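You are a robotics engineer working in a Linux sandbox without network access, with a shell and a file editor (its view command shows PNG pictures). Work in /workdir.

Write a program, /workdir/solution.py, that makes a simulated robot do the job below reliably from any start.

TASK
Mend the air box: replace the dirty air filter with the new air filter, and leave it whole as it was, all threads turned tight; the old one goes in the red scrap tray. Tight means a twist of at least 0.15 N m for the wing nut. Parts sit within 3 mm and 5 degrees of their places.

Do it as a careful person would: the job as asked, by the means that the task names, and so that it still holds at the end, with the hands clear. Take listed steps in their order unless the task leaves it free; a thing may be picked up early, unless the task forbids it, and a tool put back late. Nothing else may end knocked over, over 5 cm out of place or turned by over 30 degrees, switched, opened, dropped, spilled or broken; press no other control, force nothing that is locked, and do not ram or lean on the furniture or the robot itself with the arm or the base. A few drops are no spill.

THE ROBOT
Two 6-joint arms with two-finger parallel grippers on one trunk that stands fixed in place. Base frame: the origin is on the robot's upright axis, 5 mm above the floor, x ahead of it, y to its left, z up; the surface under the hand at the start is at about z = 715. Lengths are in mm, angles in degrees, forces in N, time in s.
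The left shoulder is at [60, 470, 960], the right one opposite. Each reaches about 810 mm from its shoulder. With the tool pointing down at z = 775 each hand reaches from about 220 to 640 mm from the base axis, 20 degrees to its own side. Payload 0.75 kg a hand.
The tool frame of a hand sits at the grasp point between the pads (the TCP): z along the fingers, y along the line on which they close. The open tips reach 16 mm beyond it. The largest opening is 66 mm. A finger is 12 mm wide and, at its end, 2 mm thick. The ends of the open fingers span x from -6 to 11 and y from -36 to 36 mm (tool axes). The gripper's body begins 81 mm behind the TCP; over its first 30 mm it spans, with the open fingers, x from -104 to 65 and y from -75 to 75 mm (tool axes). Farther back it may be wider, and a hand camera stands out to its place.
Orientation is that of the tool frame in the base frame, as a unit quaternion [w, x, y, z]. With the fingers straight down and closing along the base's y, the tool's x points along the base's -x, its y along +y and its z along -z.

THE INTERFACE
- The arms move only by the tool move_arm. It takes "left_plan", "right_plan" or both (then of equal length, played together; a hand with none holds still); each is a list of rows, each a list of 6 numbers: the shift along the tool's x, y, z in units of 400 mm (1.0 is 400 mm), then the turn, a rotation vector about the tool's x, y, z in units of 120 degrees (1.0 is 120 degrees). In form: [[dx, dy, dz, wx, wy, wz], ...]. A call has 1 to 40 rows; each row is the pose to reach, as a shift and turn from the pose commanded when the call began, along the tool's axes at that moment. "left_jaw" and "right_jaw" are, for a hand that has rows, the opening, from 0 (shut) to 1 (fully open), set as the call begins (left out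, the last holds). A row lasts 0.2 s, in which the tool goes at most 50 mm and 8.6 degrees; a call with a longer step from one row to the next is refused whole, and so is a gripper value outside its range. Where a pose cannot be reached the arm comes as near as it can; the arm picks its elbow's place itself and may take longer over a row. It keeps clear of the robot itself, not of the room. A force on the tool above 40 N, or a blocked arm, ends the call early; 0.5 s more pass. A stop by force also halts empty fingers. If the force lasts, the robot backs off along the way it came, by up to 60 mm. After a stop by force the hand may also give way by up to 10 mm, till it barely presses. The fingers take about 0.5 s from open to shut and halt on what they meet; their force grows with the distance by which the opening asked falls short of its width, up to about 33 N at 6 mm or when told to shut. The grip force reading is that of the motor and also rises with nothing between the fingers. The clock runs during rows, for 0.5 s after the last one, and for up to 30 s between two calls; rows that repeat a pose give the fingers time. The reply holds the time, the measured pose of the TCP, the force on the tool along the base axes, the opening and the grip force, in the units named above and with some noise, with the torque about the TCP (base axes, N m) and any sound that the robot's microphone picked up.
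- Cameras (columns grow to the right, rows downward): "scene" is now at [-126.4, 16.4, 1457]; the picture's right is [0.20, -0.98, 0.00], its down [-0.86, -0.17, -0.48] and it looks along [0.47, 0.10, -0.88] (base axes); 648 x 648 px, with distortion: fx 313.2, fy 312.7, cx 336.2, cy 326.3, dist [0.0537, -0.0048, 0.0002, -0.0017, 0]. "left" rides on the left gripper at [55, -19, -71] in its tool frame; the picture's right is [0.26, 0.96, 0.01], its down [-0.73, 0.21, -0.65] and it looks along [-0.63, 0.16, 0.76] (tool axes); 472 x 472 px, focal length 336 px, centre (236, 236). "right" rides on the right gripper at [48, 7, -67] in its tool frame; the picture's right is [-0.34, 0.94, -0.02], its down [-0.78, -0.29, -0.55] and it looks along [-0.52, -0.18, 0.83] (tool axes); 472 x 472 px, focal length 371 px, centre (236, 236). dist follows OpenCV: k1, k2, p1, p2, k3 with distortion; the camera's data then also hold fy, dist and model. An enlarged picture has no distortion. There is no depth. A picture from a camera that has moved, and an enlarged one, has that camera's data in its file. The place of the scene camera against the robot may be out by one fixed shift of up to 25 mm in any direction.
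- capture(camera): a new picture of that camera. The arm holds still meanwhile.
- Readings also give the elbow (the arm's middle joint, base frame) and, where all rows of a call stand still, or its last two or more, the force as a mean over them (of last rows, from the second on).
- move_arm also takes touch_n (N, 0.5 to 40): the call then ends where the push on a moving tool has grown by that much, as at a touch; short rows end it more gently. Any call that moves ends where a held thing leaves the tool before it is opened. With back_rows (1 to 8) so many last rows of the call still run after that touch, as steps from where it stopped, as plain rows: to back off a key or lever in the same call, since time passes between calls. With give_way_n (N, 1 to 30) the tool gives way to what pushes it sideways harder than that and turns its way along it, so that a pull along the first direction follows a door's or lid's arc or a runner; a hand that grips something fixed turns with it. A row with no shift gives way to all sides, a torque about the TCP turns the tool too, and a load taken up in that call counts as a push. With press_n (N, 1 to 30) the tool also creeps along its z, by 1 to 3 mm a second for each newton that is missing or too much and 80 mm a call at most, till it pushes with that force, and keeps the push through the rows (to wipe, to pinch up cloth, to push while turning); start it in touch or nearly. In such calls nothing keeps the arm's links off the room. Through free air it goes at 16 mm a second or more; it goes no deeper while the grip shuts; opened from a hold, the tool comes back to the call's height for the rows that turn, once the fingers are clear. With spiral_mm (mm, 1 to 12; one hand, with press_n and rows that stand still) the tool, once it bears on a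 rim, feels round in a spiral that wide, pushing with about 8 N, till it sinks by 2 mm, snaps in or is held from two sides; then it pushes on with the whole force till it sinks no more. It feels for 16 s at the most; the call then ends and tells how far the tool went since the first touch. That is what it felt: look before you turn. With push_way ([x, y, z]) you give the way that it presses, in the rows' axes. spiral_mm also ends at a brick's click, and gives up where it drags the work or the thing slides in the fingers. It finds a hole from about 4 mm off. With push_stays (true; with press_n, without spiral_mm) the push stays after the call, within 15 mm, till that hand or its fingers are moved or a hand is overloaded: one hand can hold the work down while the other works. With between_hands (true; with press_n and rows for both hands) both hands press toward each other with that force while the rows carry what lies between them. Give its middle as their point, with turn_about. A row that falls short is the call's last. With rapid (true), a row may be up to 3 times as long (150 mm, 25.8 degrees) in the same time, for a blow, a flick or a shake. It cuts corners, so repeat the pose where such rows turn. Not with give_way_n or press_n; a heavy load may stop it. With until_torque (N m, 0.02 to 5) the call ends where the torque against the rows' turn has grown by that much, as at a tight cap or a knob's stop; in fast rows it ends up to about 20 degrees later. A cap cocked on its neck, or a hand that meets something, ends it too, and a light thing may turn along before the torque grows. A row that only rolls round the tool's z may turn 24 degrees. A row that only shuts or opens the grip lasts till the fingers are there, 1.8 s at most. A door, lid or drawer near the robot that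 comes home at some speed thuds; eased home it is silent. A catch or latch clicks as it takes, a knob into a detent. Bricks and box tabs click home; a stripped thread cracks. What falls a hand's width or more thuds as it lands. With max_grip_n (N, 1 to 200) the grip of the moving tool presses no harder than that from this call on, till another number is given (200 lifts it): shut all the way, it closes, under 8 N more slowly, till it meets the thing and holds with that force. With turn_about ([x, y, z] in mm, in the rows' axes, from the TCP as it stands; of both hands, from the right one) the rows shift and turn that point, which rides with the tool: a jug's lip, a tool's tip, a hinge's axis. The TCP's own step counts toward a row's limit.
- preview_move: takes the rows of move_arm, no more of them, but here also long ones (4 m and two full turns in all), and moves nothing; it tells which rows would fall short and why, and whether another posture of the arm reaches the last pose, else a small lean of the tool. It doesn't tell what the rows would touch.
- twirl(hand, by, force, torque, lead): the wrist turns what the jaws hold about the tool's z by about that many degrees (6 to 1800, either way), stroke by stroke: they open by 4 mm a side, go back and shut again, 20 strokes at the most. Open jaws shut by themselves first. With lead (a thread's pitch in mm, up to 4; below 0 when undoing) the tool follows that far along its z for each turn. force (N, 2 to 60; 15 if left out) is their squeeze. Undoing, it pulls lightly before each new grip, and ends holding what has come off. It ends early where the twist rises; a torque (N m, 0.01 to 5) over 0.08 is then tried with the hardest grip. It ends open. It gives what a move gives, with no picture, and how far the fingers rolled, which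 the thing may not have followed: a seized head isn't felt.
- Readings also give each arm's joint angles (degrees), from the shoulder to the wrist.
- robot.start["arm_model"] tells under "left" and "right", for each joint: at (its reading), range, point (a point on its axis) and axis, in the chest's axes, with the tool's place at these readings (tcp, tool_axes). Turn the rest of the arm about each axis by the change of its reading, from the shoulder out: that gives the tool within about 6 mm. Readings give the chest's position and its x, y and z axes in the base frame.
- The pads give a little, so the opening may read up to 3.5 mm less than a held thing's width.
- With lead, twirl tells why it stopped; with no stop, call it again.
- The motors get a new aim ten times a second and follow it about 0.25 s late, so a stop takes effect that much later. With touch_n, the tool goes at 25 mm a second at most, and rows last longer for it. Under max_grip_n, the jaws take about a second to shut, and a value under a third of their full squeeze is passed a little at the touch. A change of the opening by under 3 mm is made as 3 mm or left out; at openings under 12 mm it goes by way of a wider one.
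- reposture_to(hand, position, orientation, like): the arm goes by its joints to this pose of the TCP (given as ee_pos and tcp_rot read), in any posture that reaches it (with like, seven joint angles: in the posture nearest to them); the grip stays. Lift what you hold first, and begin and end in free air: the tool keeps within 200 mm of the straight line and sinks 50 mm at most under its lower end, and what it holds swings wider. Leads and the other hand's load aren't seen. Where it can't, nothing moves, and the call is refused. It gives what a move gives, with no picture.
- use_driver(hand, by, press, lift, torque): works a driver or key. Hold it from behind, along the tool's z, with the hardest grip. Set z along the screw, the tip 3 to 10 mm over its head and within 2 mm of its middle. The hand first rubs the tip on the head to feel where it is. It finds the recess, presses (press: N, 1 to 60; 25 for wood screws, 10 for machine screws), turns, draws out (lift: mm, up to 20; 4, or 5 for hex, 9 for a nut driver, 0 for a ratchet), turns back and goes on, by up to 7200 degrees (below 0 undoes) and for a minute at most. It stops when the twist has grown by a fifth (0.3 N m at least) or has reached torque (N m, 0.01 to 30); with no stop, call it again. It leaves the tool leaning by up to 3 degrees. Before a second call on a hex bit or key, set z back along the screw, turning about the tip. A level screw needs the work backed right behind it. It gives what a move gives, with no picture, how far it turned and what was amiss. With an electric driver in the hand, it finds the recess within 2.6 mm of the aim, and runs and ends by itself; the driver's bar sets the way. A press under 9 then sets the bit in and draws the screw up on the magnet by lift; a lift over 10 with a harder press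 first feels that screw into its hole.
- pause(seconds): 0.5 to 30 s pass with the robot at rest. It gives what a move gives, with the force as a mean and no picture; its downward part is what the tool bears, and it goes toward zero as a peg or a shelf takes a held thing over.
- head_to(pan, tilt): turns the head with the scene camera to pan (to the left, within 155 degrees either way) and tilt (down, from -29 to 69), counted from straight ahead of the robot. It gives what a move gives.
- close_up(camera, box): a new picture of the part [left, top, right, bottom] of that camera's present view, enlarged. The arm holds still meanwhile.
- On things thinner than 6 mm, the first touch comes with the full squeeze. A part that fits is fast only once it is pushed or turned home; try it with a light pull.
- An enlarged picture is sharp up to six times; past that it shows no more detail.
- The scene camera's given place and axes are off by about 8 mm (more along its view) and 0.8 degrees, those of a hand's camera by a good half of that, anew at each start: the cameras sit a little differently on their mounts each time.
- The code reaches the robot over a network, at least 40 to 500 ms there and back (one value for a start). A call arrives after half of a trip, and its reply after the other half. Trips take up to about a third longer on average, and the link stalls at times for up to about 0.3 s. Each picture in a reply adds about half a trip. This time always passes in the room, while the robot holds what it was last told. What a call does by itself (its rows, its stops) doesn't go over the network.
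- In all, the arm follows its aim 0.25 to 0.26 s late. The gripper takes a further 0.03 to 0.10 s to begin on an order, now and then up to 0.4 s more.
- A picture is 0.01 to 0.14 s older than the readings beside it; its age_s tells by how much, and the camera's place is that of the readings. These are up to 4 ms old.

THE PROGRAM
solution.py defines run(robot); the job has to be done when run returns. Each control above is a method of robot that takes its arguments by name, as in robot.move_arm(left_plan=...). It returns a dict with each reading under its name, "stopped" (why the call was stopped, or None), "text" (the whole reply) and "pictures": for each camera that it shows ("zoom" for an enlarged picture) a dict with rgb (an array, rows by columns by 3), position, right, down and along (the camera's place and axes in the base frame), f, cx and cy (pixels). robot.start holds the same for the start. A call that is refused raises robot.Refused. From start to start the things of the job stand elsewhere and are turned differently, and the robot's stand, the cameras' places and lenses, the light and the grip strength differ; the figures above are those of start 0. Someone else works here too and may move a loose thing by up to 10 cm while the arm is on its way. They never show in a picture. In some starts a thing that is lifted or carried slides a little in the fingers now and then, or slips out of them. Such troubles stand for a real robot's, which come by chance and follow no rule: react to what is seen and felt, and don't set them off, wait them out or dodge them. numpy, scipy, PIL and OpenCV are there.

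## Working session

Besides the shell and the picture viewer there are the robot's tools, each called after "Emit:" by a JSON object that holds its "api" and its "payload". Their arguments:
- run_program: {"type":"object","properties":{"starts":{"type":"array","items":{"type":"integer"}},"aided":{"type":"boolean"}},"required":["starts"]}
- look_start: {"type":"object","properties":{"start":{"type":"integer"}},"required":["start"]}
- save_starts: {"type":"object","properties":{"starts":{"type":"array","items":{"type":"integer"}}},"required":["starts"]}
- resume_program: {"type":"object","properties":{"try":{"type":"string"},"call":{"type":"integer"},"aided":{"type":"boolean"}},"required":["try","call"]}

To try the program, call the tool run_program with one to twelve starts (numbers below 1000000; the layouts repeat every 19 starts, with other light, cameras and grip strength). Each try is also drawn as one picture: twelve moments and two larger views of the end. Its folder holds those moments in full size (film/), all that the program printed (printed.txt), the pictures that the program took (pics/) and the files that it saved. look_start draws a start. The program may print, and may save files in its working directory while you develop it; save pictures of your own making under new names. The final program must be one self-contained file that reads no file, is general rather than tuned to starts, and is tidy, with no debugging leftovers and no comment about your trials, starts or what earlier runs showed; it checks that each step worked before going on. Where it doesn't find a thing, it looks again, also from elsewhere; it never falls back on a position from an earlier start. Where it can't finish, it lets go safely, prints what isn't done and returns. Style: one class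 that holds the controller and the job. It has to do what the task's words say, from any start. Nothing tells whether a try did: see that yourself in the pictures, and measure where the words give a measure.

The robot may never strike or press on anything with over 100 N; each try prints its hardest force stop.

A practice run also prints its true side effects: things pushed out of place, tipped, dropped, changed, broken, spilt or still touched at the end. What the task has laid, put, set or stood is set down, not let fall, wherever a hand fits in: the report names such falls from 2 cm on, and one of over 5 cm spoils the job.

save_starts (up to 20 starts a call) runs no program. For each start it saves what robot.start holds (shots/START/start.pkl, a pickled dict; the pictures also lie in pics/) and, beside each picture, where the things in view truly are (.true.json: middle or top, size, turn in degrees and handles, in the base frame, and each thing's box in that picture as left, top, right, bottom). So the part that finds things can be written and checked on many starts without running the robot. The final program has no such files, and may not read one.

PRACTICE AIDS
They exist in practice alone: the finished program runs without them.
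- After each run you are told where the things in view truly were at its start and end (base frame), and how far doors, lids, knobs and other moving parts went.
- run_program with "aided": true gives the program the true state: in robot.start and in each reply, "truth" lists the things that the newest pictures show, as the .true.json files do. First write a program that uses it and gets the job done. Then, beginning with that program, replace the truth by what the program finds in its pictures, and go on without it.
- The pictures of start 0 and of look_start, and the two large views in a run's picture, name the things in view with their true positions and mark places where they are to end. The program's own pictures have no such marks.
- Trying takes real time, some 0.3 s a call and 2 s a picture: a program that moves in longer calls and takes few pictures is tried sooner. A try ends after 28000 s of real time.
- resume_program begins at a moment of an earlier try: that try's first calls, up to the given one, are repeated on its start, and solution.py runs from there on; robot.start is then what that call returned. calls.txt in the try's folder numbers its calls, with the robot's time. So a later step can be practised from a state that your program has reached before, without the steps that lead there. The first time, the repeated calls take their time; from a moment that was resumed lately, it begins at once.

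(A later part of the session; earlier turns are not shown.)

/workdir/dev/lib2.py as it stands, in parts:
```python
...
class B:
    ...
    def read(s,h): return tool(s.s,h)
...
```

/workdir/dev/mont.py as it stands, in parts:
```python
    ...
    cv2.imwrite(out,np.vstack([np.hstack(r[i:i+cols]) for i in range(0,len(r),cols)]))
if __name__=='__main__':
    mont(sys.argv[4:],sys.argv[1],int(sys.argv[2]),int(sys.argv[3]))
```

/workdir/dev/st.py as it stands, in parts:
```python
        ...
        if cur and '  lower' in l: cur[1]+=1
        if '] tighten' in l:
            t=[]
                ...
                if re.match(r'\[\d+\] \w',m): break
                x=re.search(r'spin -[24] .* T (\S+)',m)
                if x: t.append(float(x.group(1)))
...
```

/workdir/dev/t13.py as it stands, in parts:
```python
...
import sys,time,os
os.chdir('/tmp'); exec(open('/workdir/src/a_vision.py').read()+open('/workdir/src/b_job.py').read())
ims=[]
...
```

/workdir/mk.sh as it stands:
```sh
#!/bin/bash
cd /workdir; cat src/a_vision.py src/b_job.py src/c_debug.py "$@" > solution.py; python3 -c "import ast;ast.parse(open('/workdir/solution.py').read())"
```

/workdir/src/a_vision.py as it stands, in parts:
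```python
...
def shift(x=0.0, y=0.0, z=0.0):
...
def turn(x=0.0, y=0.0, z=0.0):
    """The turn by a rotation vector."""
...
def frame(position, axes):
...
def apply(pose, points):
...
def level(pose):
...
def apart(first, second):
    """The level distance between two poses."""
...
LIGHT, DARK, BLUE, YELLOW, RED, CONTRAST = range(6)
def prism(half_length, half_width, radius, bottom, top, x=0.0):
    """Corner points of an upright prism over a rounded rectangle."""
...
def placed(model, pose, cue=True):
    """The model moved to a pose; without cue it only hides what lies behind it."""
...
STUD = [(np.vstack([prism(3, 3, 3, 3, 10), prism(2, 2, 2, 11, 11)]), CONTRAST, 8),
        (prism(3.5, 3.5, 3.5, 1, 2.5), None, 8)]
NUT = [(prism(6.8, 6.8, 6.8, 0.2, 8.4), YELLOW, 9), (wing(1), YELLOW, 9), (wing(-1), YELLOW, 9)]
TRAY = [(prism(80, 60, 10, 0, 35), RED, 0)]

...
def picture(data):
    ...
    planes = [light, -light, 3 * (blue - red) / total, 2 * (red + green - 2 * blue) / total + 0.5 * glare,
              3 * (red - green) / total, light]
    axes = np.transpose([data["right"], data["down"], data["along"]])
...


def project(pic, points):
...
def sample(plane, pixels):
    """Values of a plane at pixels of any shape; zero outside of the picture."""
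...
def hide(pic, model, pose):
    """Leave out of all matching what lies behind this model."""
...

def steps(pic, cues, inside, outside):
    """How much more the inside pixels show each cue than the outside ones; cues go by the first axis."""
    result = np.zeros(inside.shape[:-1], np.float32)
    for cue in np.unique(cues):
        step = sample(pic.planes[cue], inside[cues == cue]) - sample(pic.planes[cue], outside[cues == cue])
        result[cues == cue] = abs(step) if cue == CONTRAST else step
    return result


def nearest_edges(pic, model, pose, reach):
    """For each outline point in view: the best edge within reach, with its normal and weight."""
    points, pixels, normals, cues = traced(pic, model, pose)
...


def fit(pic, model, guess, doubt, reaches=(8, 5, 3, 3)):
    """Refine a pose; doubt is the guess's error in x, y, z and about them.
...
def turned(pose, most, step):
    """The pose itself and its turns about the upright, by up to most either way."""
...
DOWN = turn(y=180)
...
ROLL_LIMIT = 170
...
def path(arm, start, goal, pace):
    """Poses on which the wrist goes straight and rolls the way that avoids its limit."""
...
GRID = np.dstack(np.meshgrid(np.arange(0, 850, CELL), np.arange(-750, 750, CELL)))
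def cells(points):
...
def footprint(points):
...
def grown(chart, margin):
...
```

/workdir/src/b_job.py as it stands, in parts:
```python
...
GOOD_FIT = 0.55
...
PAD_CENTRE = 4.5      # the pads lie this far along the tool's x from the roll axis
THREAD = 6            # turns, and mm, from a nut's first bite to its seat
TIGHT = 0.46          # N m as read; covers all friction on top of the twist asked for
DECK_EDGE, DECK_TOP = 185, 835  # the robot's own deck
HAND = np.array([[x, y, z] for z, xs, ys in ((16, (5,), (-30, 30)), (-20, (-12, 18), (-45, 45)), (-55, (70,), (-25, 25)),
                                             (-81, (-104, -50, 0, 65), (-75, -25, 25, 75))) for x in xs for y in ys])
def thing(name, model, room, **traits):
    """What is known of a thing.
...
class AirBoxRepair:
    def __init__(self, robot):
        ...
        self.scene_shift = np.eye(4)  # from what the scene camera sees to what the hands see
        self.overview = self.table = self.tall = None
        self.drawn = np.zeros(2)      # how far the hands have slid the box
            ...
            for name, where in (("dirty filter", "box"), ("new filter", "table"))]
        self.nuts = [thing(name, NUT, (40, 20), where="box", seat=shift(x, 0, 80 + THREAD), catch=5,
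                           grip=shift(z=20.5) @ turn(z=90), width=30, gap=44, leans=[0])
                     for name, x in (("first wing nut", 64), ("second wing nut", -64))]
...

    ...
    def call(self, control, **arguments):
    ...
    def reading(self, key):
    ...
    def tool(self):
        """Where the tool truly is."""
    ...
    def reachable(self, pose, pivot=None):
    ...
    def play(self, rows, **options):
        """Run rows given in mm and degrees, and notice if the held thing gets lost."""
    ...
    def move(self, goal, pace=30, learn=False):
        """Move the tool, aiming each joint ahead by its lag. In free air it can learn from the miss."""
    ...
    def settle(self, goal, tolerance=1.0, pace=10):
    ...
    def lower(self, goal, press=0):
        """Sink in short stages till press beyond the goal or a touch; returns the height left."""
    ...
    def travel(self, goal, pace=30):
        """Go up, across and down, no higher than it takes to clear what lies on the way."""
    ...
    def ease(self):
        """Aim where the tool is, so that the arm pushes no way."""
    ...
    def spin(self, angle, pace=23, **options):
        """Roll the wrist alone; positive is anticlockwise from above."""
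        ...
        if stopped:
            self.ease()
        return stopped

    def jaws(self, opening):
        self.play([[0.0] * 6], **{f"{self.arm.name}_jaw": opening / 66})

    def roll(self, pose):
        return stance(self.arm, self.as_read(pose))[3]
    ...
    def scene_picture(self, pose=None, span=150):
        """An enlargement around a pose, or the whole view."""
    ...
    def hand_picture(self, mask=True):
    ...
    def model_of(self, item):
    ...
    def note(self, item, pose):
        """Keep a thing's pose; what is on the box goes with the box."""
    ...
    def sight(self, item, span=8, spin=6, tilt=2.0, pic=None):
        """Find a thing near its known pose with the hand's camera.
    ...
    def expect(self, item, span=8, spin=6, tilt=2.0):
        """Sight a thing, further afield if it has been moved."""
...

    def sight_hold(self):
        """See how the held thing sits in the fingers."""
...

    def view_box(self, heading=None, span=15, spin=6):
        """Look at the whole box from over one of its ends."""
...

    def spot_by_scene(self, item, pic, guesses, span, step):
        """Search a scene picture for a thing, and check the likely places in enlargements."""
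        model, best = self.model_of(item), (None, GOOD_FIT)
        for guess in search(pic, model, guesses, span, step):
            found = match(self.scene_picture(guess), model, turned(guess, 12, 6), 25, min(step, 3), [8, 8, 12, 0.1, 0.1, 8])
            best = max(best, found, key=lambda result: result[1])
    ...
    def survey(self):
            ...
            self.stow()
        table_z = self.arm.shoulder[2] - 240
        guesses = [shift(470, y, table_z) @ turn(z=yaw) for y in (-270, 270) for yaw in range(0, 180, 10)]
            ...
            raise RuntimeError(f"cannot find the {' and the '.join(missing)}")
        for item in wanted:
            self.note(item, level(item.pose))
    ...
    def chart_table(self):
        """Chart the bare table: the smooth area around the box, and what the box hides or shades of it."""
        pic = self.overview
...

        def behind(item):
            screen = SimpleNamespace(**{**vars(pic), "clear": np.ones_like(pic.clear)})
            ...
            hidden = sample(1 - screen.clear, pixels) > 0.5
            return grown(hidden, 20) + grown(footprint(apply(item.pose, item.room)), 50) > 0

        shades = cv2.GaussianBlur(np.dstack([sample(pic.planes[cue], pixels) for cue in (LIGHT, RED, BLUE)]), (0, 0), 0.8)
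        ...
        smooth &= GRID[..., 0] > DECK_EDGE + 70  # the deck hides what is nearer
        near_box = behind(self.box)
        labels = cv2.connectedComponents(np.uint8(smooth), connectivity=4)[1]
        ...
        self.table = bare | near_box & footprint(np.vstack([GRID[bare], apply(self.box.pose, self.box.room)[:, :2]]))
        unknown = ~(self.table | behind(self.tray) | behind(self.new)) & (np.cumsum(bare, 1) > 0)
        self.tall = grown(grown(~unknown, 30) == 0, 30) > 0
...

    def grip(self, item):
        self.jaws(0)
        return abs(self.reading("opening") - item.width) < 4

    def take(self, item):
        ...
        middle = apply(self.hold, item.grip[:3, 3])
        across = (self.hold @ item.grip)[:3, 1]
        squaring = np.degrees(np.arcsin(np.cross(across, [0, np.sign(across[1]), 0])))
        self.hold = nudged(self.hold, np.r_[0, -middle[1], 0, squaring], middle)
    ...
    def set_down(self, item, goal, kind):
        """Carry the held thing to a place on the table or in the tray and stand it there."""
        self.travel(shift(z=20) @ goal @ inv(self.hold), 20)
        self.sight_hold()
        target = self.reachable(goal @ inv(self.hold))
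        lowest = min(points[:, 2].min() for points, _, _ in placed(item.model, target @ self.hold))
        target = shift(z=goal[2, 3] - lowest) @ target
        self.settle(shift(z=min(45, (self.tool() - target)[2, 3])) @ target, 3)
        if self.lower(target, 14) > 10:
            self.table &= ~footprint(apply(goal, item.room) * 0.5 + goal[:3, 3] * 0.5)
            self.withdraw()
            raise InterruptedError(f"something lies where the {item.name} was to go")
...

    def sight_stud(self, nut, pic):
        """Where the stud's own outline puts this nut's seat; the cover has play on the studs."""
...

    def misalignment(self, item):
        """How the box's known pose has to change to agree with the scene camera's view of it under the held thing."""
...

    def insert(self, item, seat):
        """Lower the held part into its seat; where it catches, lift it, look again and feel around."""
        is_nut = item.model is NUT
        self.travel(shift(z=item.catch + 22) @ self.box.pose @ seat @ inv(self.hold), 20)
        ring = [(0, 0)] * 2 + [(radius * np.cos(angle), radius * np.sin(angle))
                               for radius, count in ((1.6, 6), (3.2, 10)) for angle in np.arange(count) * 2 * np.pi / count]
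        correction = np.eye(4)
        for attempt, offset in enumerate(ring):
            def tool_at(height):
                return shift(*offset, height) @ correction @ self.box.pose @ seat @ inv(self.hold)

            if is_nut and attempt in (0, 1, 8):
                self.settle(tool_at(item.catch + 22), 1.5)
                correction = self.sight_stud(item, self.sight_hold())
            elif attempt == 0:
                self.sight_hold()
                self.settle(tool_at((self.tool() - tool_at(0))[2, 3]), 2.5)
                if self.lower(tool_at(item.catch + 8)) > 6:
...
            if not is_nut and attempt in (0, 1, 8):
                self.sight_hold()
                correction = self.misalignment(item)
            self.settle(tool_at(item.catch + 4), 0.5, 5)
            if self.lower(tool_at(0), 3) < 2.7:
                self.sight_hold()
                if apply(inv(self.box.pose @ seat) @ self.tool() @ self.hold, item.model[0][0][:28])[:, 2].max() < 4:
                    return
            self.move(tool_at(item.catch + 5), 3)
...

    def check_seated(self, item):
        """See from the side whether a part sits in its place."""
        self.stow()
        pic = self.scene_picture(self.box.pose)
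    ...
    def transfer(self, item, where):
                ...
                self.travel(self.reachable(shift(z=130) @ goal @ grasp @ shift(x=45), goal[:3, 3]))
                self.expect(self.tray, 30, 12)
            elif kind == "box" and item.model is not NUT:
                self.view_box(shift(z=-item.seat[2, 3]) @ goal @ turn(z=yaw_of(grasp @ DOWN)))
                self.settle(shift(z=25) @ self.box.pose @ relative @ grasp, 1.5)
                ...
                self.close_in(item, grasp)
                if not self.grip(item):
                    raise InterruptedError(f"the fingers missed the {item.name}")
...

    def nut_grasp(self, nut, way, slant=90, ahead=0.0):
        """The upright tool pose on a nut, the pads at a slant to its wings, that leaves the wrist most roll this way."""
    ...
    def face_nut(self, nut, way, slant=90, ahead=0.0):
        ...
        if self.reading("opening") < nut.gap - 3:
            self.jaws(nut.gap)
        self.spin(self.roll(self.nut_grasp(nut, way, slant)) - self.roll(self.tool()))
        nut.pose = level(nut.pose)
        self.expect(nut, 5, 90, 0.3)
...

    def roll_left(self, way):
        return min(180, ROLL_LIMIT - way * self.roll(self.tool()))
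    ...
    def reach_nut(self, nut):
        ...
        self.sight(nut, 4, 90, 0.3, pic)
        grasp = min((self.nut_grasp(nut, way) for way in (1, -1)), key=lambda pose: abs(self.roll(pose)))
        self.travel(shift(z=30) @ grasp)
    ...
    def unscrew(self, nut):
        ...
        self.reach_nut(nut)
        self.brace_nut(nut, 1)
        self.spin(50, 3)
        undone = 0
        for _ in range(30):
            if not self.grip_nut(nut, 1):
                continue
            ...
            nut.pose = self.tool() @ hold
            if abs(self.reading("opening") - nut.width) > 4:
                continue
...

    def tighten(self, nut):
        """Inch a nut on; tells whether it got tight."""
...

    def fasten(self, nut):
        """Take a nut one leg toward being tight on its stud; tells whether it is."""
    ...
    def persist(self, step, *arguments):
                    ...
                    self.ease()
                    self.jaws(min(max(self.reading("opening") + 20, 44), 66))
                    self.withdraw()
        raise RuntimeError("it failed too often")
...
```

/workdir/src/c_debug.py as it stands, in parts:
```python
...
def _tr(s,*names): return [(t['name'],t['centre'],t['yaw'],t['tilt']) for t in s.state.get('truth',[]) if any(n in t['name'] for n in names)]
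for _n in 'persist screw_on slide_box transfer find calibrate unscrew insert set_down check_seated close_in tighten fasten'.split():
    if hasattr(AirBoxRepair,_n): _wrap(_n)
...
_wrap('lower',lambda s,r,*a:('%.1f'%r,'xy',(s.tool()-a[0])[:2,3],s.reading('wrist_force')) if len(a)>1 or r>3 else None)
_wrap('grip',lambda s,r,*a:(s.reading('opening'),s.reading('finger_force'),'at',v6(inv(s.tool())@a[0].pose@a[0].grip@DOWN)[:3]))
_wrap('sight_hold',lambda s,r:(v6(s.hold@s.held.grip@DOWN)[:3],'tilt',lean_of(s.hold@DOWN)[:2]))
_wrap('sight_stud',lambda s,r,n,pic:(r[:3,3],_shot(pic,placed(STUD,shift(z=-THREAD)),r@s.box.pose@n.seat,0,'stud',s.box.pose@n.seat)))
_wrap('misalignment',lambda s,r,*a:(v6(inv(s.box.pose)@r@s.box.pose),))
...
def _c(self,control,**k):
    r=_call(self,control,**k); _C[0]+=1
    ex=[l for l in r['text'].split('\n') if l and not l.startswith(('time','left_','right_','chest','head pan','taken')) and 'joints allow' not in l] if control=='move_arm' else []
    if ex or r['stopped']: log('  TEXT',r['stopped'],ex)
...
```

```bash
cd /workdir && awk '/screw_on first/{f=1} f{print} /persist second/{if(f)exit}' runs/017_start1/log.txt | grep -v "  grip"| cut -c1-110 | awk 'NR<8 || (NR>20)' | awk '!/spin -[24] /||NR%3==0'; grep -B3 -A1 "otherwise" runs/017_start0/log.txt | cut -c1-500
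```

```text
[494] screw_on first wing nut left t 746.5
[496]   #90 sight_firstwingnut q 0.96 at [413.9  46.7 810.2 179.3   0.2] chg [-0.2  0.7 -0.4  0.2 -0.1  0.4]
[502]   spin -180 q6 -40.0 o 29.6 T 0.07 F [-1.9, 0.8, 5.2] [413.8  45.4 829.6]
[505]   #91 sight_firstwingnut q 0.96 at [413.7  46.6 809.7   0.5   0.2] chg [ 0.1  1.1  0.2  0.2 -0.   0.5]
[515]   spin -180 q6 -38.4 o 29.6 T 0.06 F [0.3, 1.3, 6.7] [413.5  45.8 828.3]
[518]   #92 sight_firstwingnut q 0.96 at [ 413.5   46.6  809.5 -178.3    0.2] chg [-0.   1.3  1.   0.2 -0.   0
[524]   spin -180 q6 -37.5 o 29.6 T 0.04 F [3.9, -7.0, 7.7] [413.5  45.4 830. ]
[578]   spin -90 q6 57.7 o 29.6 T 0.1 F [-2.2, 2.1, -0.1] [409.9  54.9 827.1]
[579]   spin -90 q6 -32.5 o 29.6 T 0.05 F [4.5, -5.5, 0.0] [410.4  54.9 826.8]
[582]   #100 sight_firstwingnut q 0.94 at [ 410.1   55.4  805.2 -171.7    0.1] chg [-0.   0.9 -0.   0.1 -0.1  
[586]   spin -90 q6 58.5 o 29.6 T 0.03 F [-0.5, 1.9, 0.1] [410.9  56.2 824.9]
[587]   spin -90 q6 -31.7 o 29.6 T 0.01 F [-2.8, 2.1, -0.2] [409.7  55.7 824.5]
[590]   #101 sight_firstwingnut q 0.93 at [409.3  57.1 804.6   9.    0.1] chg [-0.2  1.1 -0.4  0.1 -0.1  0.5]
[594]   spin -90 q6 59.3 o 29.6 T 0.08 F [8.2, -10.2, 1.8] [409.7  56.5 824.9]
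[595]   spin -90 q6 -30.4 o 29.6 T 0.12 F [3.5, -6.5, 0.2] [409.5  56.7 824.6]
[598]   #102 sight_firstwingnut q 0.92 at [ 409.4   57.3  804.1 -169.4    0.1] chg [-0.6  1.4  0.1  0.1 -0.1  
[602]   TEXT stopped in row 5 (left hand): the torque grew by the amount asked; the commanded pose is now the 
[603]   spin -90 q6 137.5 o 29.6 T -0.1 F [-10.9, 11.8, -12.3] [409.1  58.6 825.1]
[603] tighten first wing nut left t 943.2
[606]   #103 sight_firstwingnut q 0.94 at [409.   57.4 805.  177.6   0.1] chg [-0.3 -0.6  0.3 -0.  -0.1 -0.2]
[616]   spin -4 q6 10.8 o 17.6 T 0.0 F [1.1, -1.7, -1.3] [414.   53.9 828.9]
[619]   spin -4 q6 -1.2 o 18.0 T 0.1 F [1.2, 0.5, -1.4] [414.5  54.9 828.7]
[622]   spin -2 q6 -9.0 o 18.6 T 0.2 F [5.1, -4.5, 0.5] [414.3  54.1 828.8]
[625]   spin -2 q6 -14.4 o 19.0 T 0.29 F [10.0, -12.3, 1.6] [414.3  53.6 828.9]
[628]   spin -2 q6 -20.7 o 19.6 T 0.24 F [1.3, -2.8, -0.7] [414.4  52.9 829. ]
[631]   spin -2 q6 -26.6 o 19.8 T 0.19 F [-4.7, 2.6, -0.3] [414.2  51.9 829.1]
[634]   spin -2 q6 -32.9 o 20.0 T 0.21 F [12.8, -16.9, 0.8] [414.2  50.4 829.2]
[637]   spin -2 q6 -39.0 o 20.2 T 0.18 F [8.8, -13.2, -0.4] [413.7  49.5 829.5]
[638]   TEXT stopped in row 1 (left hand): the held thing left the tool; the commanded pose is now the measure
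[640]   spin -2 q6 -43.7 o 17.8 T 0.02 F [2.3, -2.2, -1.8] [414.8  51.1 830.7]
[643]   spin -4 q6 -55.2 o 18.0 T 0.13 F [0.8, -2.5, -2.6] [413.5  50.  830.6]
[646]   spin -4 q6 -67.5 o 18.0 T 0.03 F [4.7, -7.6, 0.1] [411.9  49.6 830.7]
[649]   spin -4 q6 -79.5 o 17.6 T 0.04 F [6.9, -10.8, 2.8] [410.1  49.7 829.7]
[652]   spin -2 q6 -86.9 o 19.0 T 0.01 F [-1.1, 2.1, 1.2] [409.2  49.2 830.7]
[657]   #104 sight_firstwingnut q 0.22 at [408.4  51.8 806.5 135.2   0. ] chg [ -0.6  -5.6   1.5  -0.    0.  -
[657]   #105 sight_firstwingnut q 0.91 at [405.1  48.7 803.9 157.2   0.1] chg [ -3.9  -8.7  -1.1   0.1  -0.  -
[666]   settle poor [ 1.8  1.2  3.7 -0.4  0.   0.1]
[669]   TEXT stopped in row 3 (left hand): the torque grew by the amount asked; the commanded pose is now the 
[670]   spin -90 q6 116.4 o 28.6 T 0.01 F [-5.5, 1.1, -7.6] [404.1  48.4 820.8]
[670] tighten first wing nut left t 1011.8
[673]   #106 sight_firstwingnut q 0.94 at [404.6  49.6 804.9 156.2   0.1] chg [-0.6  0.6  0.9 -0.  -0.1  0.3]
[681]   settle poor [ 1.9  2.3 -0.5 -0.3  0.2  0.1]
[686]   spin -4 q6 -13.5 o 17.6 T 0.05 F [2.0, -3.9, -0.4] [408.   46.6 827.3]
[689]   spin -2 q6 -22.6 o 19.2 T 0.37 F [-8.4, 8.1, -0.3] [408.   45.3 827.4]
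[692]   spin -2 q6 -27.4 o 19.8 T 0.53 F [3.5, -7.8, -0.4] [407.9  45.  827.8]
[696] persist second wing nut left t 1039.8
[398] close_in cover right t 589.3
[400]   #73 sight_cover q 0.34 at [ 500.5 -110.6  717.     0.4    2.7] chg [30.9 -2.3  2.1  1.9 -1.9  0.3]
[400]   #74 sight_cover q 0.99 at [ 533.3 -111.   717.5    0.4    1.9] chg [63.7 -2.6  2.5  0.7 -1.7  0.3]
[400] !! transfer InterruptedError('the cover lies otherwise than planned for') 
      TRUTH [('black air box', [345.0, -10.0, 760.0], -140.0, 0), ('new air filter', [345.0, -9.0, 757.0], -139.0, 0), ('grey air box cover', [532.0, -117.0, 748.0], -179.0, 0), ('wing nut', [338.0, 147.0, 723.0], 46.0, 0), ('wing nut', [311.0, -194.0, 723.0], 92.0, 0), ('dirty air filter', [347.0, 315.0, 747.0], -90.0, 0), ('red scrap tray', [348.0, 317.0, 732.0], -90.0, 0)]
```

```bash
cd /workdir/runs/017_start4 && python3 ../../dev/mont.py /tmp/m.png 4 470 090_* 091_* 092_* 093_* 094_* 095_* 069_* 070_*; grep -A1 "!! screw_on" log.txt | tail -1 | cut -c150-420; grep "#9[0-4]" log.txt | cut -c1-150; grep "TRUTH" log.txt | sed -n 4p | grep -o "wing nut[^)]*"
```

```text
.0, 794.0], -160.0, 0), ('wing nut', [466.0, 43.0, 806.0], 11.0, 122), ('wing nut', [342.0, 491.0, 729.0], 15.0, 0), ('red scrap tray', [347.0, 324.0, 738.0], -66.0, 0)]
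[526]   #90 sight_hold_firstwingnut q 0.91 at [463.1  63.2 834.9 -67.8   3.4] chg [-0.4  0.9  0.4  3.1  1.9  2.2]
[526]   #91 sight_airbox q 0.90 at [403.3  41.8 721.1  19.9   1.4] chg [ 0.1  0.5  1.1  1.3  0.5 -0.1]
[526]   #92 stud q 0.00 at [464.6  60.6 807.   19.9   0. ] chg [ 0.  0.  0. -0.  0.  0.]
[531]   #93 sight_hold_firstwingnut q 0.36 at [460.6  56.  806.8 -63.3   1.4] chg [-5.  -3.9  1.   1.4  0.7  6.6]
[531]   #94 sight_hold_firstwingnut q 0.53 at [455.   57.8 796.  -66.7   7.8] chg [ -2.7   0.3 -10.9   7.2 -14.5   4.5]
wing nut', [466.0, 43.0, 806.0], 11.0, 122
wing nut', [342.0, 491.0, 729.0], 15.0, 0
```

View /tmp/m.png

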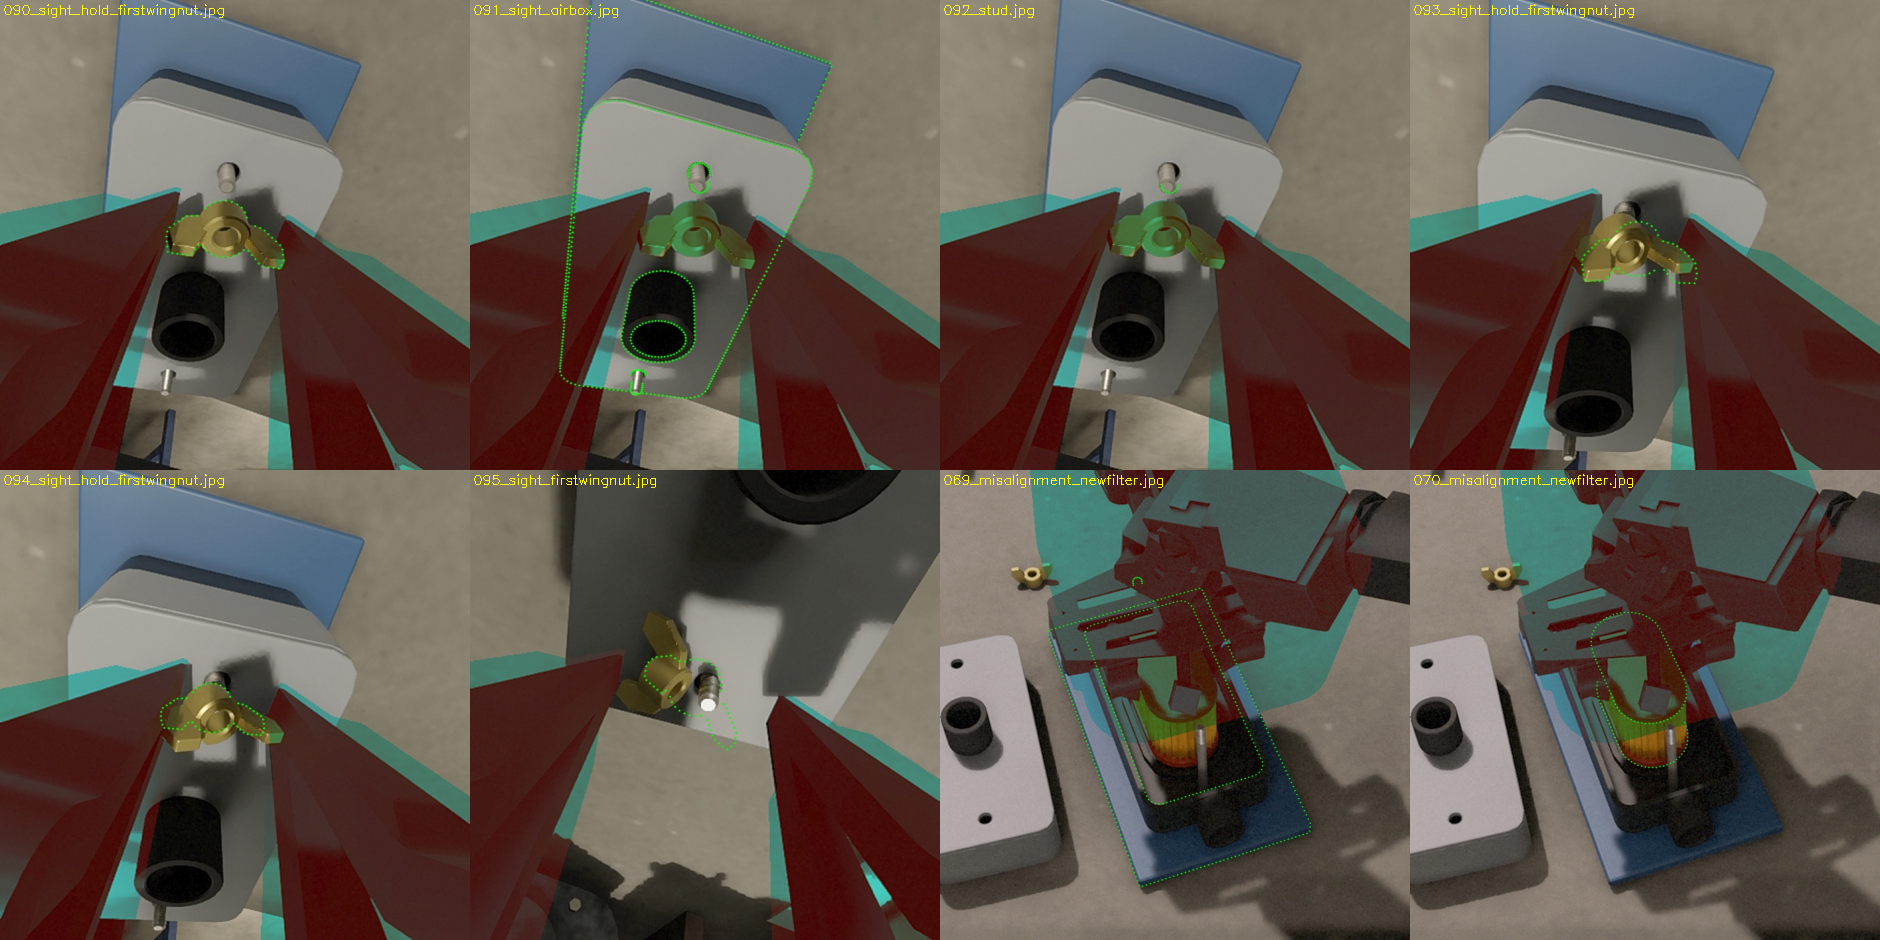

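```bash
cd /workdir && cat > dev/plan.py <<'E'
import sys,pickle,glob,time,cv2,numpy as np
from types import SimpleNamespace
src=open('/workdir/src/a_vision.py').read()+open('/workdir/src/b_job.py').read(); exec(src)
from mont import mont
def load(run):
    f=min(glob.glob(f'/workdir/runs/{run}/state_*.pk'),key=lambda x:int(x.split('_')[-1][:-3])); st=pickle.load(open(f,'rb'))
    n=int(run.split('start')[1])%19
    j=AirBoxRepair(SimpleNamespace(start=pickle.load(open(f'/workdir/shots/{n}/start.pkl','rb'))))
    j.overview=st['overview']
    for a,b in zip(j.arms,st['arms']): a.skew=b.skew
    for k in ('box','tray','new'): j.note(getattr(j,k),st[k].pose)
    j.chart_table(); return j
def draw(j,txt):
    px=project(j.overview,np.dstack([GRID,np.full(GRID.shape[:2],j.box.pose[2,3])])).astype(np.float32)
    im=cv2.remap(np.ascontiguousarray(j.overview.rgb[...,::-1]),px,None,cv2.INTER_LINEAR).astype(float)
    im[~j.table]*=[1,.6,1]; im[j.tall]*=[.5,1,1]; k=3
    im=cv2.resize(im.astype(np.uint8),None,fx=k,fy=k)
    for t in j.things:
        for p,c in ((t.pose,(0,255,0)),(t.spot,(0,255,255))):
            if p is not None and (p is t.spot or t.where=='table'): cv2.polylines(im,[np.int32(cells(apply(p,t.room[:28]))*k+1)],True,c)
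    for a in j.arms: cv2.circle(im,tuple(np.int32(cells(a.shoulder)*k)),590//5*k,(255,255,0))
    im=np.ascontiguousarray(im[30*k:-30*k,30*k:-10*k].transpose(1,0,2)[::-1,::-1]); cv2.putText(im,txt,(5,20),0,.6,(255,255,255),2); return im
if __name__=='__main__':
    ims=[]
    for run in sys.argv[1:]:
        run=run.rstrip('/').split('/')[-1]; j=load(run); t=time.time()
        try:
            p=j.working_place(); d=apart(p,j.box.pose); j.note(j.box,p); j.reserve_spots(); txt=f'{run} drag {d:.0f} {time.time()-t:.1f}s'
        except RuntimeError as e: txt=f'{run} {e}'
        ims.append(draw(j,txt))
    while len(ims)%3: ims.append(ims[0]*0)
    im=np.vstack([np.hstack(ims[i:i+3]) for i in range(0,len(ims),3)]); cv2.imwrite('/tmp/m.png',cv2.resize(im,None,fx=.8,fy=.8,interpolation=cv2.INTER_AREA))
E
cd dev && python3 plan.py ../runs/017_start* ../runs/012_start15
```

```text
(no output)
```

View /tmp/m.png

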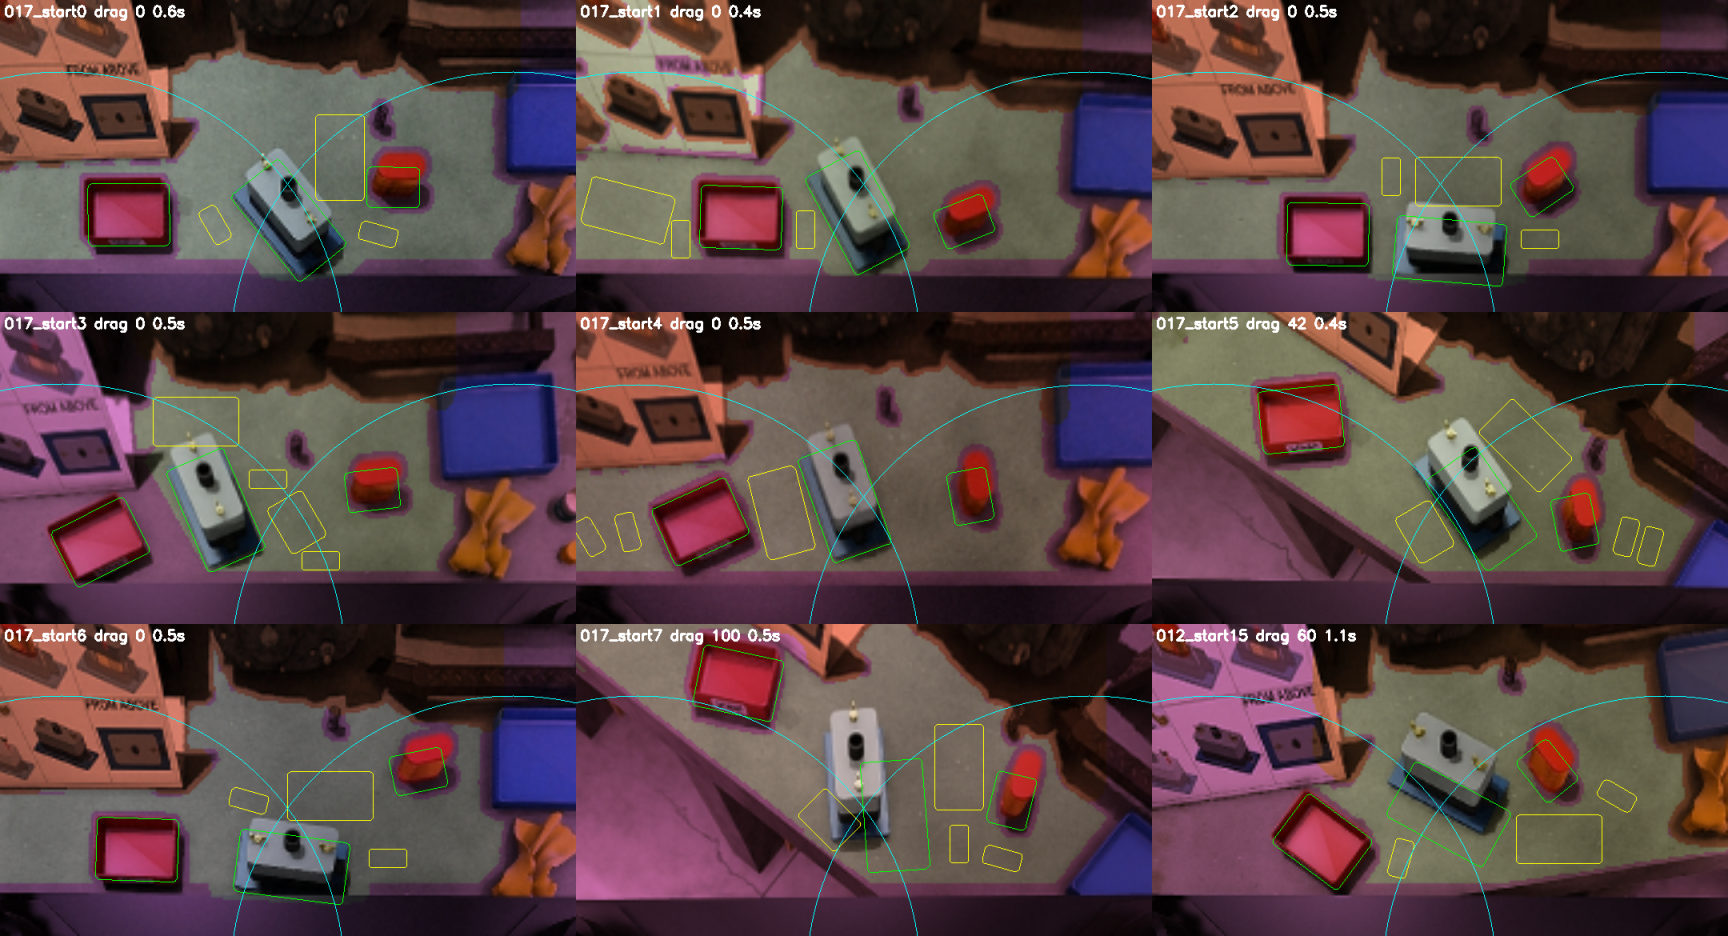

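```bash
cd /workdir && cat > dev/ed.py <<'E'
class Ed:
    def __init__(s,f): s.f='/workdir/src/'+f; s.s=open(s.f).read()
    def rep(s,a,b):
        assert s.s.count(a)==1,(s.s.count(a),a)
        s.s=s.s.replace(a,b)
    def cut(s,a,b,new):
        i=s.s.index(a); j=s.s.index(b,i+1); s.s=s.s[:i]+new+s.s[j:]
    def save(s): open(s.f,'w').write(s.s)
E
python3 - <<'E'
import sys; sys.path.insert(0,'dev')
from ed import Ed
e=Ed('a_vision.py')
e.rep("TRAY = [(prism(80, 60, 10, 0, 35), RED, 0)]","TRAY = [(np.vstack([prism(76, 56, 10, 0, 0), prism(79.3, 59.3, 10, 33, 35)]), RED, 0)]")
e.cut("def steps(","def nearest_edges",'''def steps(pic, cues, inside, outside):
    """How much more the inside pixels show each cue than the outside ones; cues go by the first axis."""
    result = np.zeros(inside.shape[:-1], np.float32)
    for cue in np.unique(cues):
        rises = [sample(pic.planes[plane], inside[cues == cue]) - sample(pic.planes[plane], outside[cues == cue])
                 for plane in ((LIGHT, RED) if cue == CONTRAST else (cue,))]
        result[cues == cue] = norm(rises, axis=0) if cue == CONTRAST else rises[0]
    return result


''')
e.rep("3 * (red - green) / total, light]","3 * (red - green) / total]")
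e.save()

e=Ed('b_job.py')
e.rep('''THREAD = 6 ''','''WING_SPAN = 30
THREAD = 6 ''')
e.rep('''HAND = np''','''WING_GRASP = shift(z=20.5) @ turn(z=90) @ DOWN
PROBES = [(0, 0)] * 2 + [(radius * np.cos(angle), radius * np.sin(angle))
                         for radius, count in ((1.6, 6), (3.2, 10)) for angle in np.arange(count) * 2 * np.pi / count]
HAND = np''')
e.rep('''thing(name, NUT, (40, 20), where''','''thing(name, NUT, (32, 22), where''')
e.rep('''grip=shift(z=20.5) @ turn(z=90), width=30, gap=44, leans=[0])''','''grip=shift(z=18.5), width=13.5, gap=34, leans=[0])''')
e.cut("    def sight_hold(","    def view_box(",'''    def sight_hold(self, pic=None):
        """See how the held thing sits in the fingers; tells whether it could be made out."""
        pic = pic or self.hand_picture()
        pic = SimpleNamespace(**{**vars(pic), "pose": inv(self.tool()) @ pic.pose})
        model = [(points, CONTRAST if cue == RED else cue, layer) for points, cue, layer in self.held.model]
        hold, quality = match(pic, model, turned(self.hold, 4, 4), 4, 1.5, [3, 1, 3, 1, 3, 4])
        if quality < 0.7:
            slides = [shift(z=sink) @ turn(y=tip) @ turn(z=twist) @ self.hold
                      for sink in (-4, 0, 4, 8, 12) for tip in range(-24, 25, 8) for twist in (-10, 0, 10)]
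            slid, slid_quality = match(pic, model, slides, 8, 2, [4, 1, 4, 2, 6, 6])
            if slid_quality > quality + 0.1:
                hold, quality = slid, slid_quality
        if quality >= GOOD_FIT:
            self.hold = hold
        return quality >= GOOD_FIT

''')
e.rep('''    def spot_by_scene(self, item, pic, guesses, span, step):''','''    def spot_by_scene(self, item, pic, guesses, span, step):''')
e.rep('''        model, best = self.model_of(item), (None, GOOD_FIT)
''','''        model, best = self.model_of(item), (None, GOOD_FIT)
        doubt = [8, 8, 12 if self.box.pose is None else 0.05, 0.1, 0.1, 8]
''')
e.rep("25, min(step, 3), [8, 8, 12, 0.1, 0.1, 8])","25, min(step, 3), doubt)")
e.cut("        table_z = self.arm.shoulder[2] - 240","        for item in wanted:",'''
        def spotted(item):
            table_z = self.arm.shoulder[2] - 240 if self.box.pose is None else self.box.pose[2, 3]
            guesses = [shift(470, y, table_z) @ turn(z=yaw) for y in (-270, 270) for yaw in range(0, 180, 10)]
            return self.spot_by_scene(item, self.overview, guesses, 270, 8)

        wanted = (self.box, self.new, self.tray)
        for pan, tilt in ((0, 55), (25, 48), (-25, 48)):
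            self.call("head_to", pan=pan, tilt=tilt)
            self.overview = self.scene_picture()
            missing = [item.name for item in wanted if not spotted(item)]
            if not missing:
                break
        else:
            raise RuntimeError(f"cannot find the {' and the '.join(missing)}")
''')
e.rep('''            return grown(hidden, 20) + grown(footprint(apply(item.pose, item.room)), 50) > 0
''','''            return grown(hidden, 20) + grown(footprint(apply(item.pose, item.room)), margin) > 0
''')
e.rep("def behind(item):","def behind(item, margin=50):")
e.cut("        near_box = behind(self.box)","        unknown = ~(",'''        standing = (self.box, self.tray, self.new)
        between = smooth & footprint(np.vstack([apply(item.pose, item.room) for item in standing]))
        between &= ~np.any([behind(item, 0) for item in standing], axis=0)
        smooth &= (shades - np.median(shades[between], axis=0) < [0.33, 0.2, 0.2]).all(2)
        labels = cv2.connectedComponents(np.uint8(smooth), connectivity=4)[1]
        bare = np.isin(labels, np.flatnonzero(np.bincount(labels[between & smooth]) > 25))
        self.table = bare | behind(self.box) & footprint(np.vstack([GRID[bare], apply(self.box.pose, self.box.room)[:, :2]]))
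''')
e.rep("the smooth area around the box, and","the smooth area that the things stand on, and")
e.rep('''        self.ease()
        self.jaws(item.gap)

    def withdraw''','''        self.ease()
        self.let_go()

    def let_go(self):
        self.jaws(min(self.reading("opening") + 20, 66))

    def withdraw''')
e.rep('''                    self.jaws(min(max(self.reading("opening") + 20, 44), 66))
''','''                    self.let_go()
''')
e.rep('''    def grip(self, item):
        self.jaws(0)
        return abs(self.reading("opening") - item.width) < 4
''','''    def holds(self, width):
        return abs(self.reading("opening") - width) < 4

    def grip(self, width):
        self.jaws(0)
        return self.holds(width)
''')
e.rep("if not self.grip(item):","if not self.grip(item.width):")
e.rep('''        across = (self.hold @ item.grip)[:3, 1]
''','''        across = self.hold[:3, abs(self.hold[1, :3]).argmax()]
''')
e.rep('''        self.travel(shift(z=20) @ goal @ inv(self.hold), 20)
        self.sight_hold()
        target = self.reachable(goal @ inv(self.hold))
''','''        middle = apply(goal, item.grip[:3, 3] / 2)
        self.travel(shift(z=20) @ self.reachable(goal @ inv(self.hold), middle), 20)
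        self.sight_hold()
        target = self.reachable(goal @ inv(self.hold), middle)
''')
e.rep('''        if self.lower(target, 14) > 10:
            self.table &= ~footprint(apply(goal, item.room) * 0.5 + goal[:3, 3] * 0.5)
''','''        if self.lower(target, 14) > (23 if kind == "tray" else 11):
            self.table &= ~footprint(apply(goal, item.room) * 0.5 + goal[:3, 3] * 0.5)
            self.tray.where = None if kind == "tray" else "table"
''')
e.rep('''                self.expect(self.tray, 30, 12)
''','''                self.expect(self.tray, 30, 12)
                self.tray.pose = level(shift(z=(self.box.pose - self.tray.pose)[2, 3]) @ self.tray.pose)
''')
e.cut("    def sight_stud(","    def misalignment(",'''    def sight_stud(self, nut):
        """Where the stud's own outline puts the held nut's seat; the cover has play on the studs."""
        pic = self.hand_picture()
        self.sight_hold(pic)
        hide(pic, nut.model, self.tool() @ self.hold)
        if not self.sight(self.box, pic=pic):
            self.box.where = None
            raise InterruptedError("the air box is not where it was")
        seat = self.box.pose @ nut.seat
        seen, quality = fit(pic, placed(STUD, shift(z=-THREAD)), seat, [1, 1, 0.01, 0.01, 0.01, 0.01], (5, 3, 3))
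        return shift(*(seen - seat)[:3, 3] * (quality > GOOD_FIT))

''')
e.cut("    def insert(","    def check_seated(",'''    def insert(self, item, seat):
        """Lower the held part into its seat; where it catches, lift it, look again and feel around."""
        correction, offset = np.eye(4), (0, 0)

        def tool_at(height):
            return shift(*offset, height) @ correction @ self.box.pose @ seat @ inv(self.hold)

        self.travel(tool_at(item.catch + 22), 20)
        self.sight_hold()
        if item.model is not NUT:
            self.settle(tool_at((self.tool() - tool_at(0))[2, 3]), 2.5)
            if self.lower(tool_at(item.catch + 8)) > 6:
                self.box.where = None
                raise InterruptedError(f"the {item.name} met something over its seat")
        for attempt, offset in enumerate(PROBES):
            if attempt in (0, 1, 8) and item.model is NUT:
                self.settle(tool_at(item.catch + 22), 1.5)
                correction = self.sight_stud(item)
            elif attempt in (0, 1, 8):
                self.sight_hold()
                correction = self.misalignment(item)
            self.settle(tool_at(item.catch + 4), 0.6, 5)
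            self.lower(tool_at(0), 2)
            if self.sight_hold():
                foot = apply(self.tool() @ self.hold, item.model[0][0][:28])[:, 2] - (self.box.pose @ seat)[2, 3]
                height = max(foot.mean(), foot.max() - 2)
                if height < item.catch / 2:
                    return
                self.note(self.box, shift(z=0.7 * np.clip(height - item.catch, -2, 3)) @ self.box.pose)
            self.move(tool_at(item.catch + 5), 3)
        raise InterruptedError(f"the {item.name} does not go into its seat")

''')
e.cut("    def nut_grasp(","    def roll_left(",'''    def on_nut(self, nut, grasp, way):
        """Of the two upright tool poses for a grasp of a nut, the one that leaves the wrist most roll this way."""
        poses = [level(nut.pose) @ turn(z=flip) @ grasp for flip in (0, 180)]
        return min(poses, key=lambda pose: way * self.roll(pose) + 1000 * (abs(self.roll(pose)) > ROLL_LIMIT - 10))

    def face_nut(self, nut, grasp, way):
        """With the fingers round a nut on its stud: open, wind the wrist back, look, and get ready to grip.

        Each grip drags the loose box a little toward the hand, so the hand stays on the side that it came from.
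        """
        if self.reading("opening") < WING_SPAN + 11:
            self.jaws(WING_SPAN + 14)
        self.spin(self.roll(self.on_nut(nut, grasp, way)) - self.roll(self.tool()))
        nut.pose = level(nut.pose)
        self.expect(nut, 5, 90, 0.3)
        creep = (nut.pose - self.box.pose @ nut.seat)[:2, 3]
        goal = shift(*np.clip(-0.3 * creep, -1, 1)) @ self.on_nut(nut, grasp, way)
        if abs(self.roll(goal) - self.roll(self.tool())) > 15:
            self.spin(self.roll(goal) - self.roll(self.tool()))
        self.settle(goal)

    def grip_wings(self, nut, way):
        self.face_nut(nut, WING_GRASP, way)
        return self.grip(WING_SPAN)

    def wrench(self, nut, way, strokes):
        """Inch a nut round by its body, the fingers' edges behind its wings; tells whether it got tight."""
        self.face_nut(nut, nut.grip @ turn(z=22 * way) @ DOWN @ shift(x=-PAD_CENTRE), way)
        self.grip(nut.width)
        self.ease()
        twists = [0, 0]
        for _ in range(strokes):
            angle = -way * (5 if max(twists[-2:]) < TIGHT / 2 else 2.5)
            step = shift(x=PAD_CENTRE) @ turn(z=angle) @ shift(x=-PAD_CENTRE)
            if self.play([[*step[:3, 3], 0, 0, angle]]) or self.reading("opening") > nut.width + 7:
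                break
            twists.append(self.reading("ft_torque")[2])
            if np.mean(twists[-3:]) > TIGHT or twists[-1] > 1.35 * TIGHT:
                return True
        return False

''')
e.rep('''        grasp = min((self.nut_grasp(nut, way) for way in (1, -1)), key''','''        grasp = min((self.on_nut(nut, WING_GRASP, way) for way in (1, -1)), key''')
e.rep('''        self.jaws(nut.gap)
        grasp = frame(self.nut_grasp(nut, 1)[:3, 3], grasp)''','''        self.jaws(WING_SPAN + 14)
        grasp = frame((nut.pose @ WING_GRASP)[:3, 3], grasp)''')
e.rep('''        self.brace_nut(nut, 1)
        self.spin(50, 3)
''','''        self.wrench(nut, 1, 8)
''')
e.s=e.s.replace("self.grip_nut(","self.grip_wings(").replace('abs(self.reading("opening") - nut.width) > 4',"not self.holds(WING_SPAN)")
e.rep('''            if stopped or not self.holds(WING_SPAN):
                if self.tighten(nut):
                    break
''','''            if (stopped or not self.holds(WING_SPAN)) and self.wrench(nut, -1, 26):
                break
''')
e.rep('''        self.jaws(nut.gap)
        self.ease()
''','''        self.jaws(WING_SPAN + 14)
        self.ease()
''')
e.cut("    def tighten(","    def fasten(","")
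e.save()

e=Ed('c_debug.py')
e.rep("close_in tighten fasten","close_in wrench fasten")
e.cut("_wrap('grip'","_wrap('sight_hold'","""_wrap('grip',lambda s,r,*a:(s.reading('opening'),s.reading('finger_force'),s.tool()[:3,3]) if a[0]!=30 or not r else None)
_wrap('play',lambda s,r,*a:('W o',s.reading('opening'),'T',s.reading('ft_torque')[2],'F',s.reading('wrist_force'),apply(s.tool(),[4.5,0,0])) if _sys._getframe(2).f_code.co_name=='wrench' else None)
def print(*a,**k):
    import builtins
    if k or a==('CRASH',): builtins.print(*a,**k)
    else: log('PRINT',*a)
""")
e.rep("_wrap('sight_hold',lambda s,r:(v6","_wrap('sight_hold',lambda s,r,*a:(r,v6")
e.rep("lambda s,r,n,pic:(r[:3,3],_shot(pic,placed(STUD,shift(z=-THREAD)),r@s.box.pose@n.seat,0,'stud',s.box.pose@n.seat)))","lambda s,r,n:(r[:3,3],))")
e.rep("'taken'))","'taken','stops so far'))")
e.save()
E
sed -i "s/'\] tighten' in l/'] wrench' in l and ' -1 ' in l/; s/spin -\[24\] \.\* T/play W .* T/" dev/st.py; ./mk.sh; cd dev; python3 plan.py ../runs/017_start{1,3,4,5,7} ../runs/012_start15
```

```text
(no output)
```

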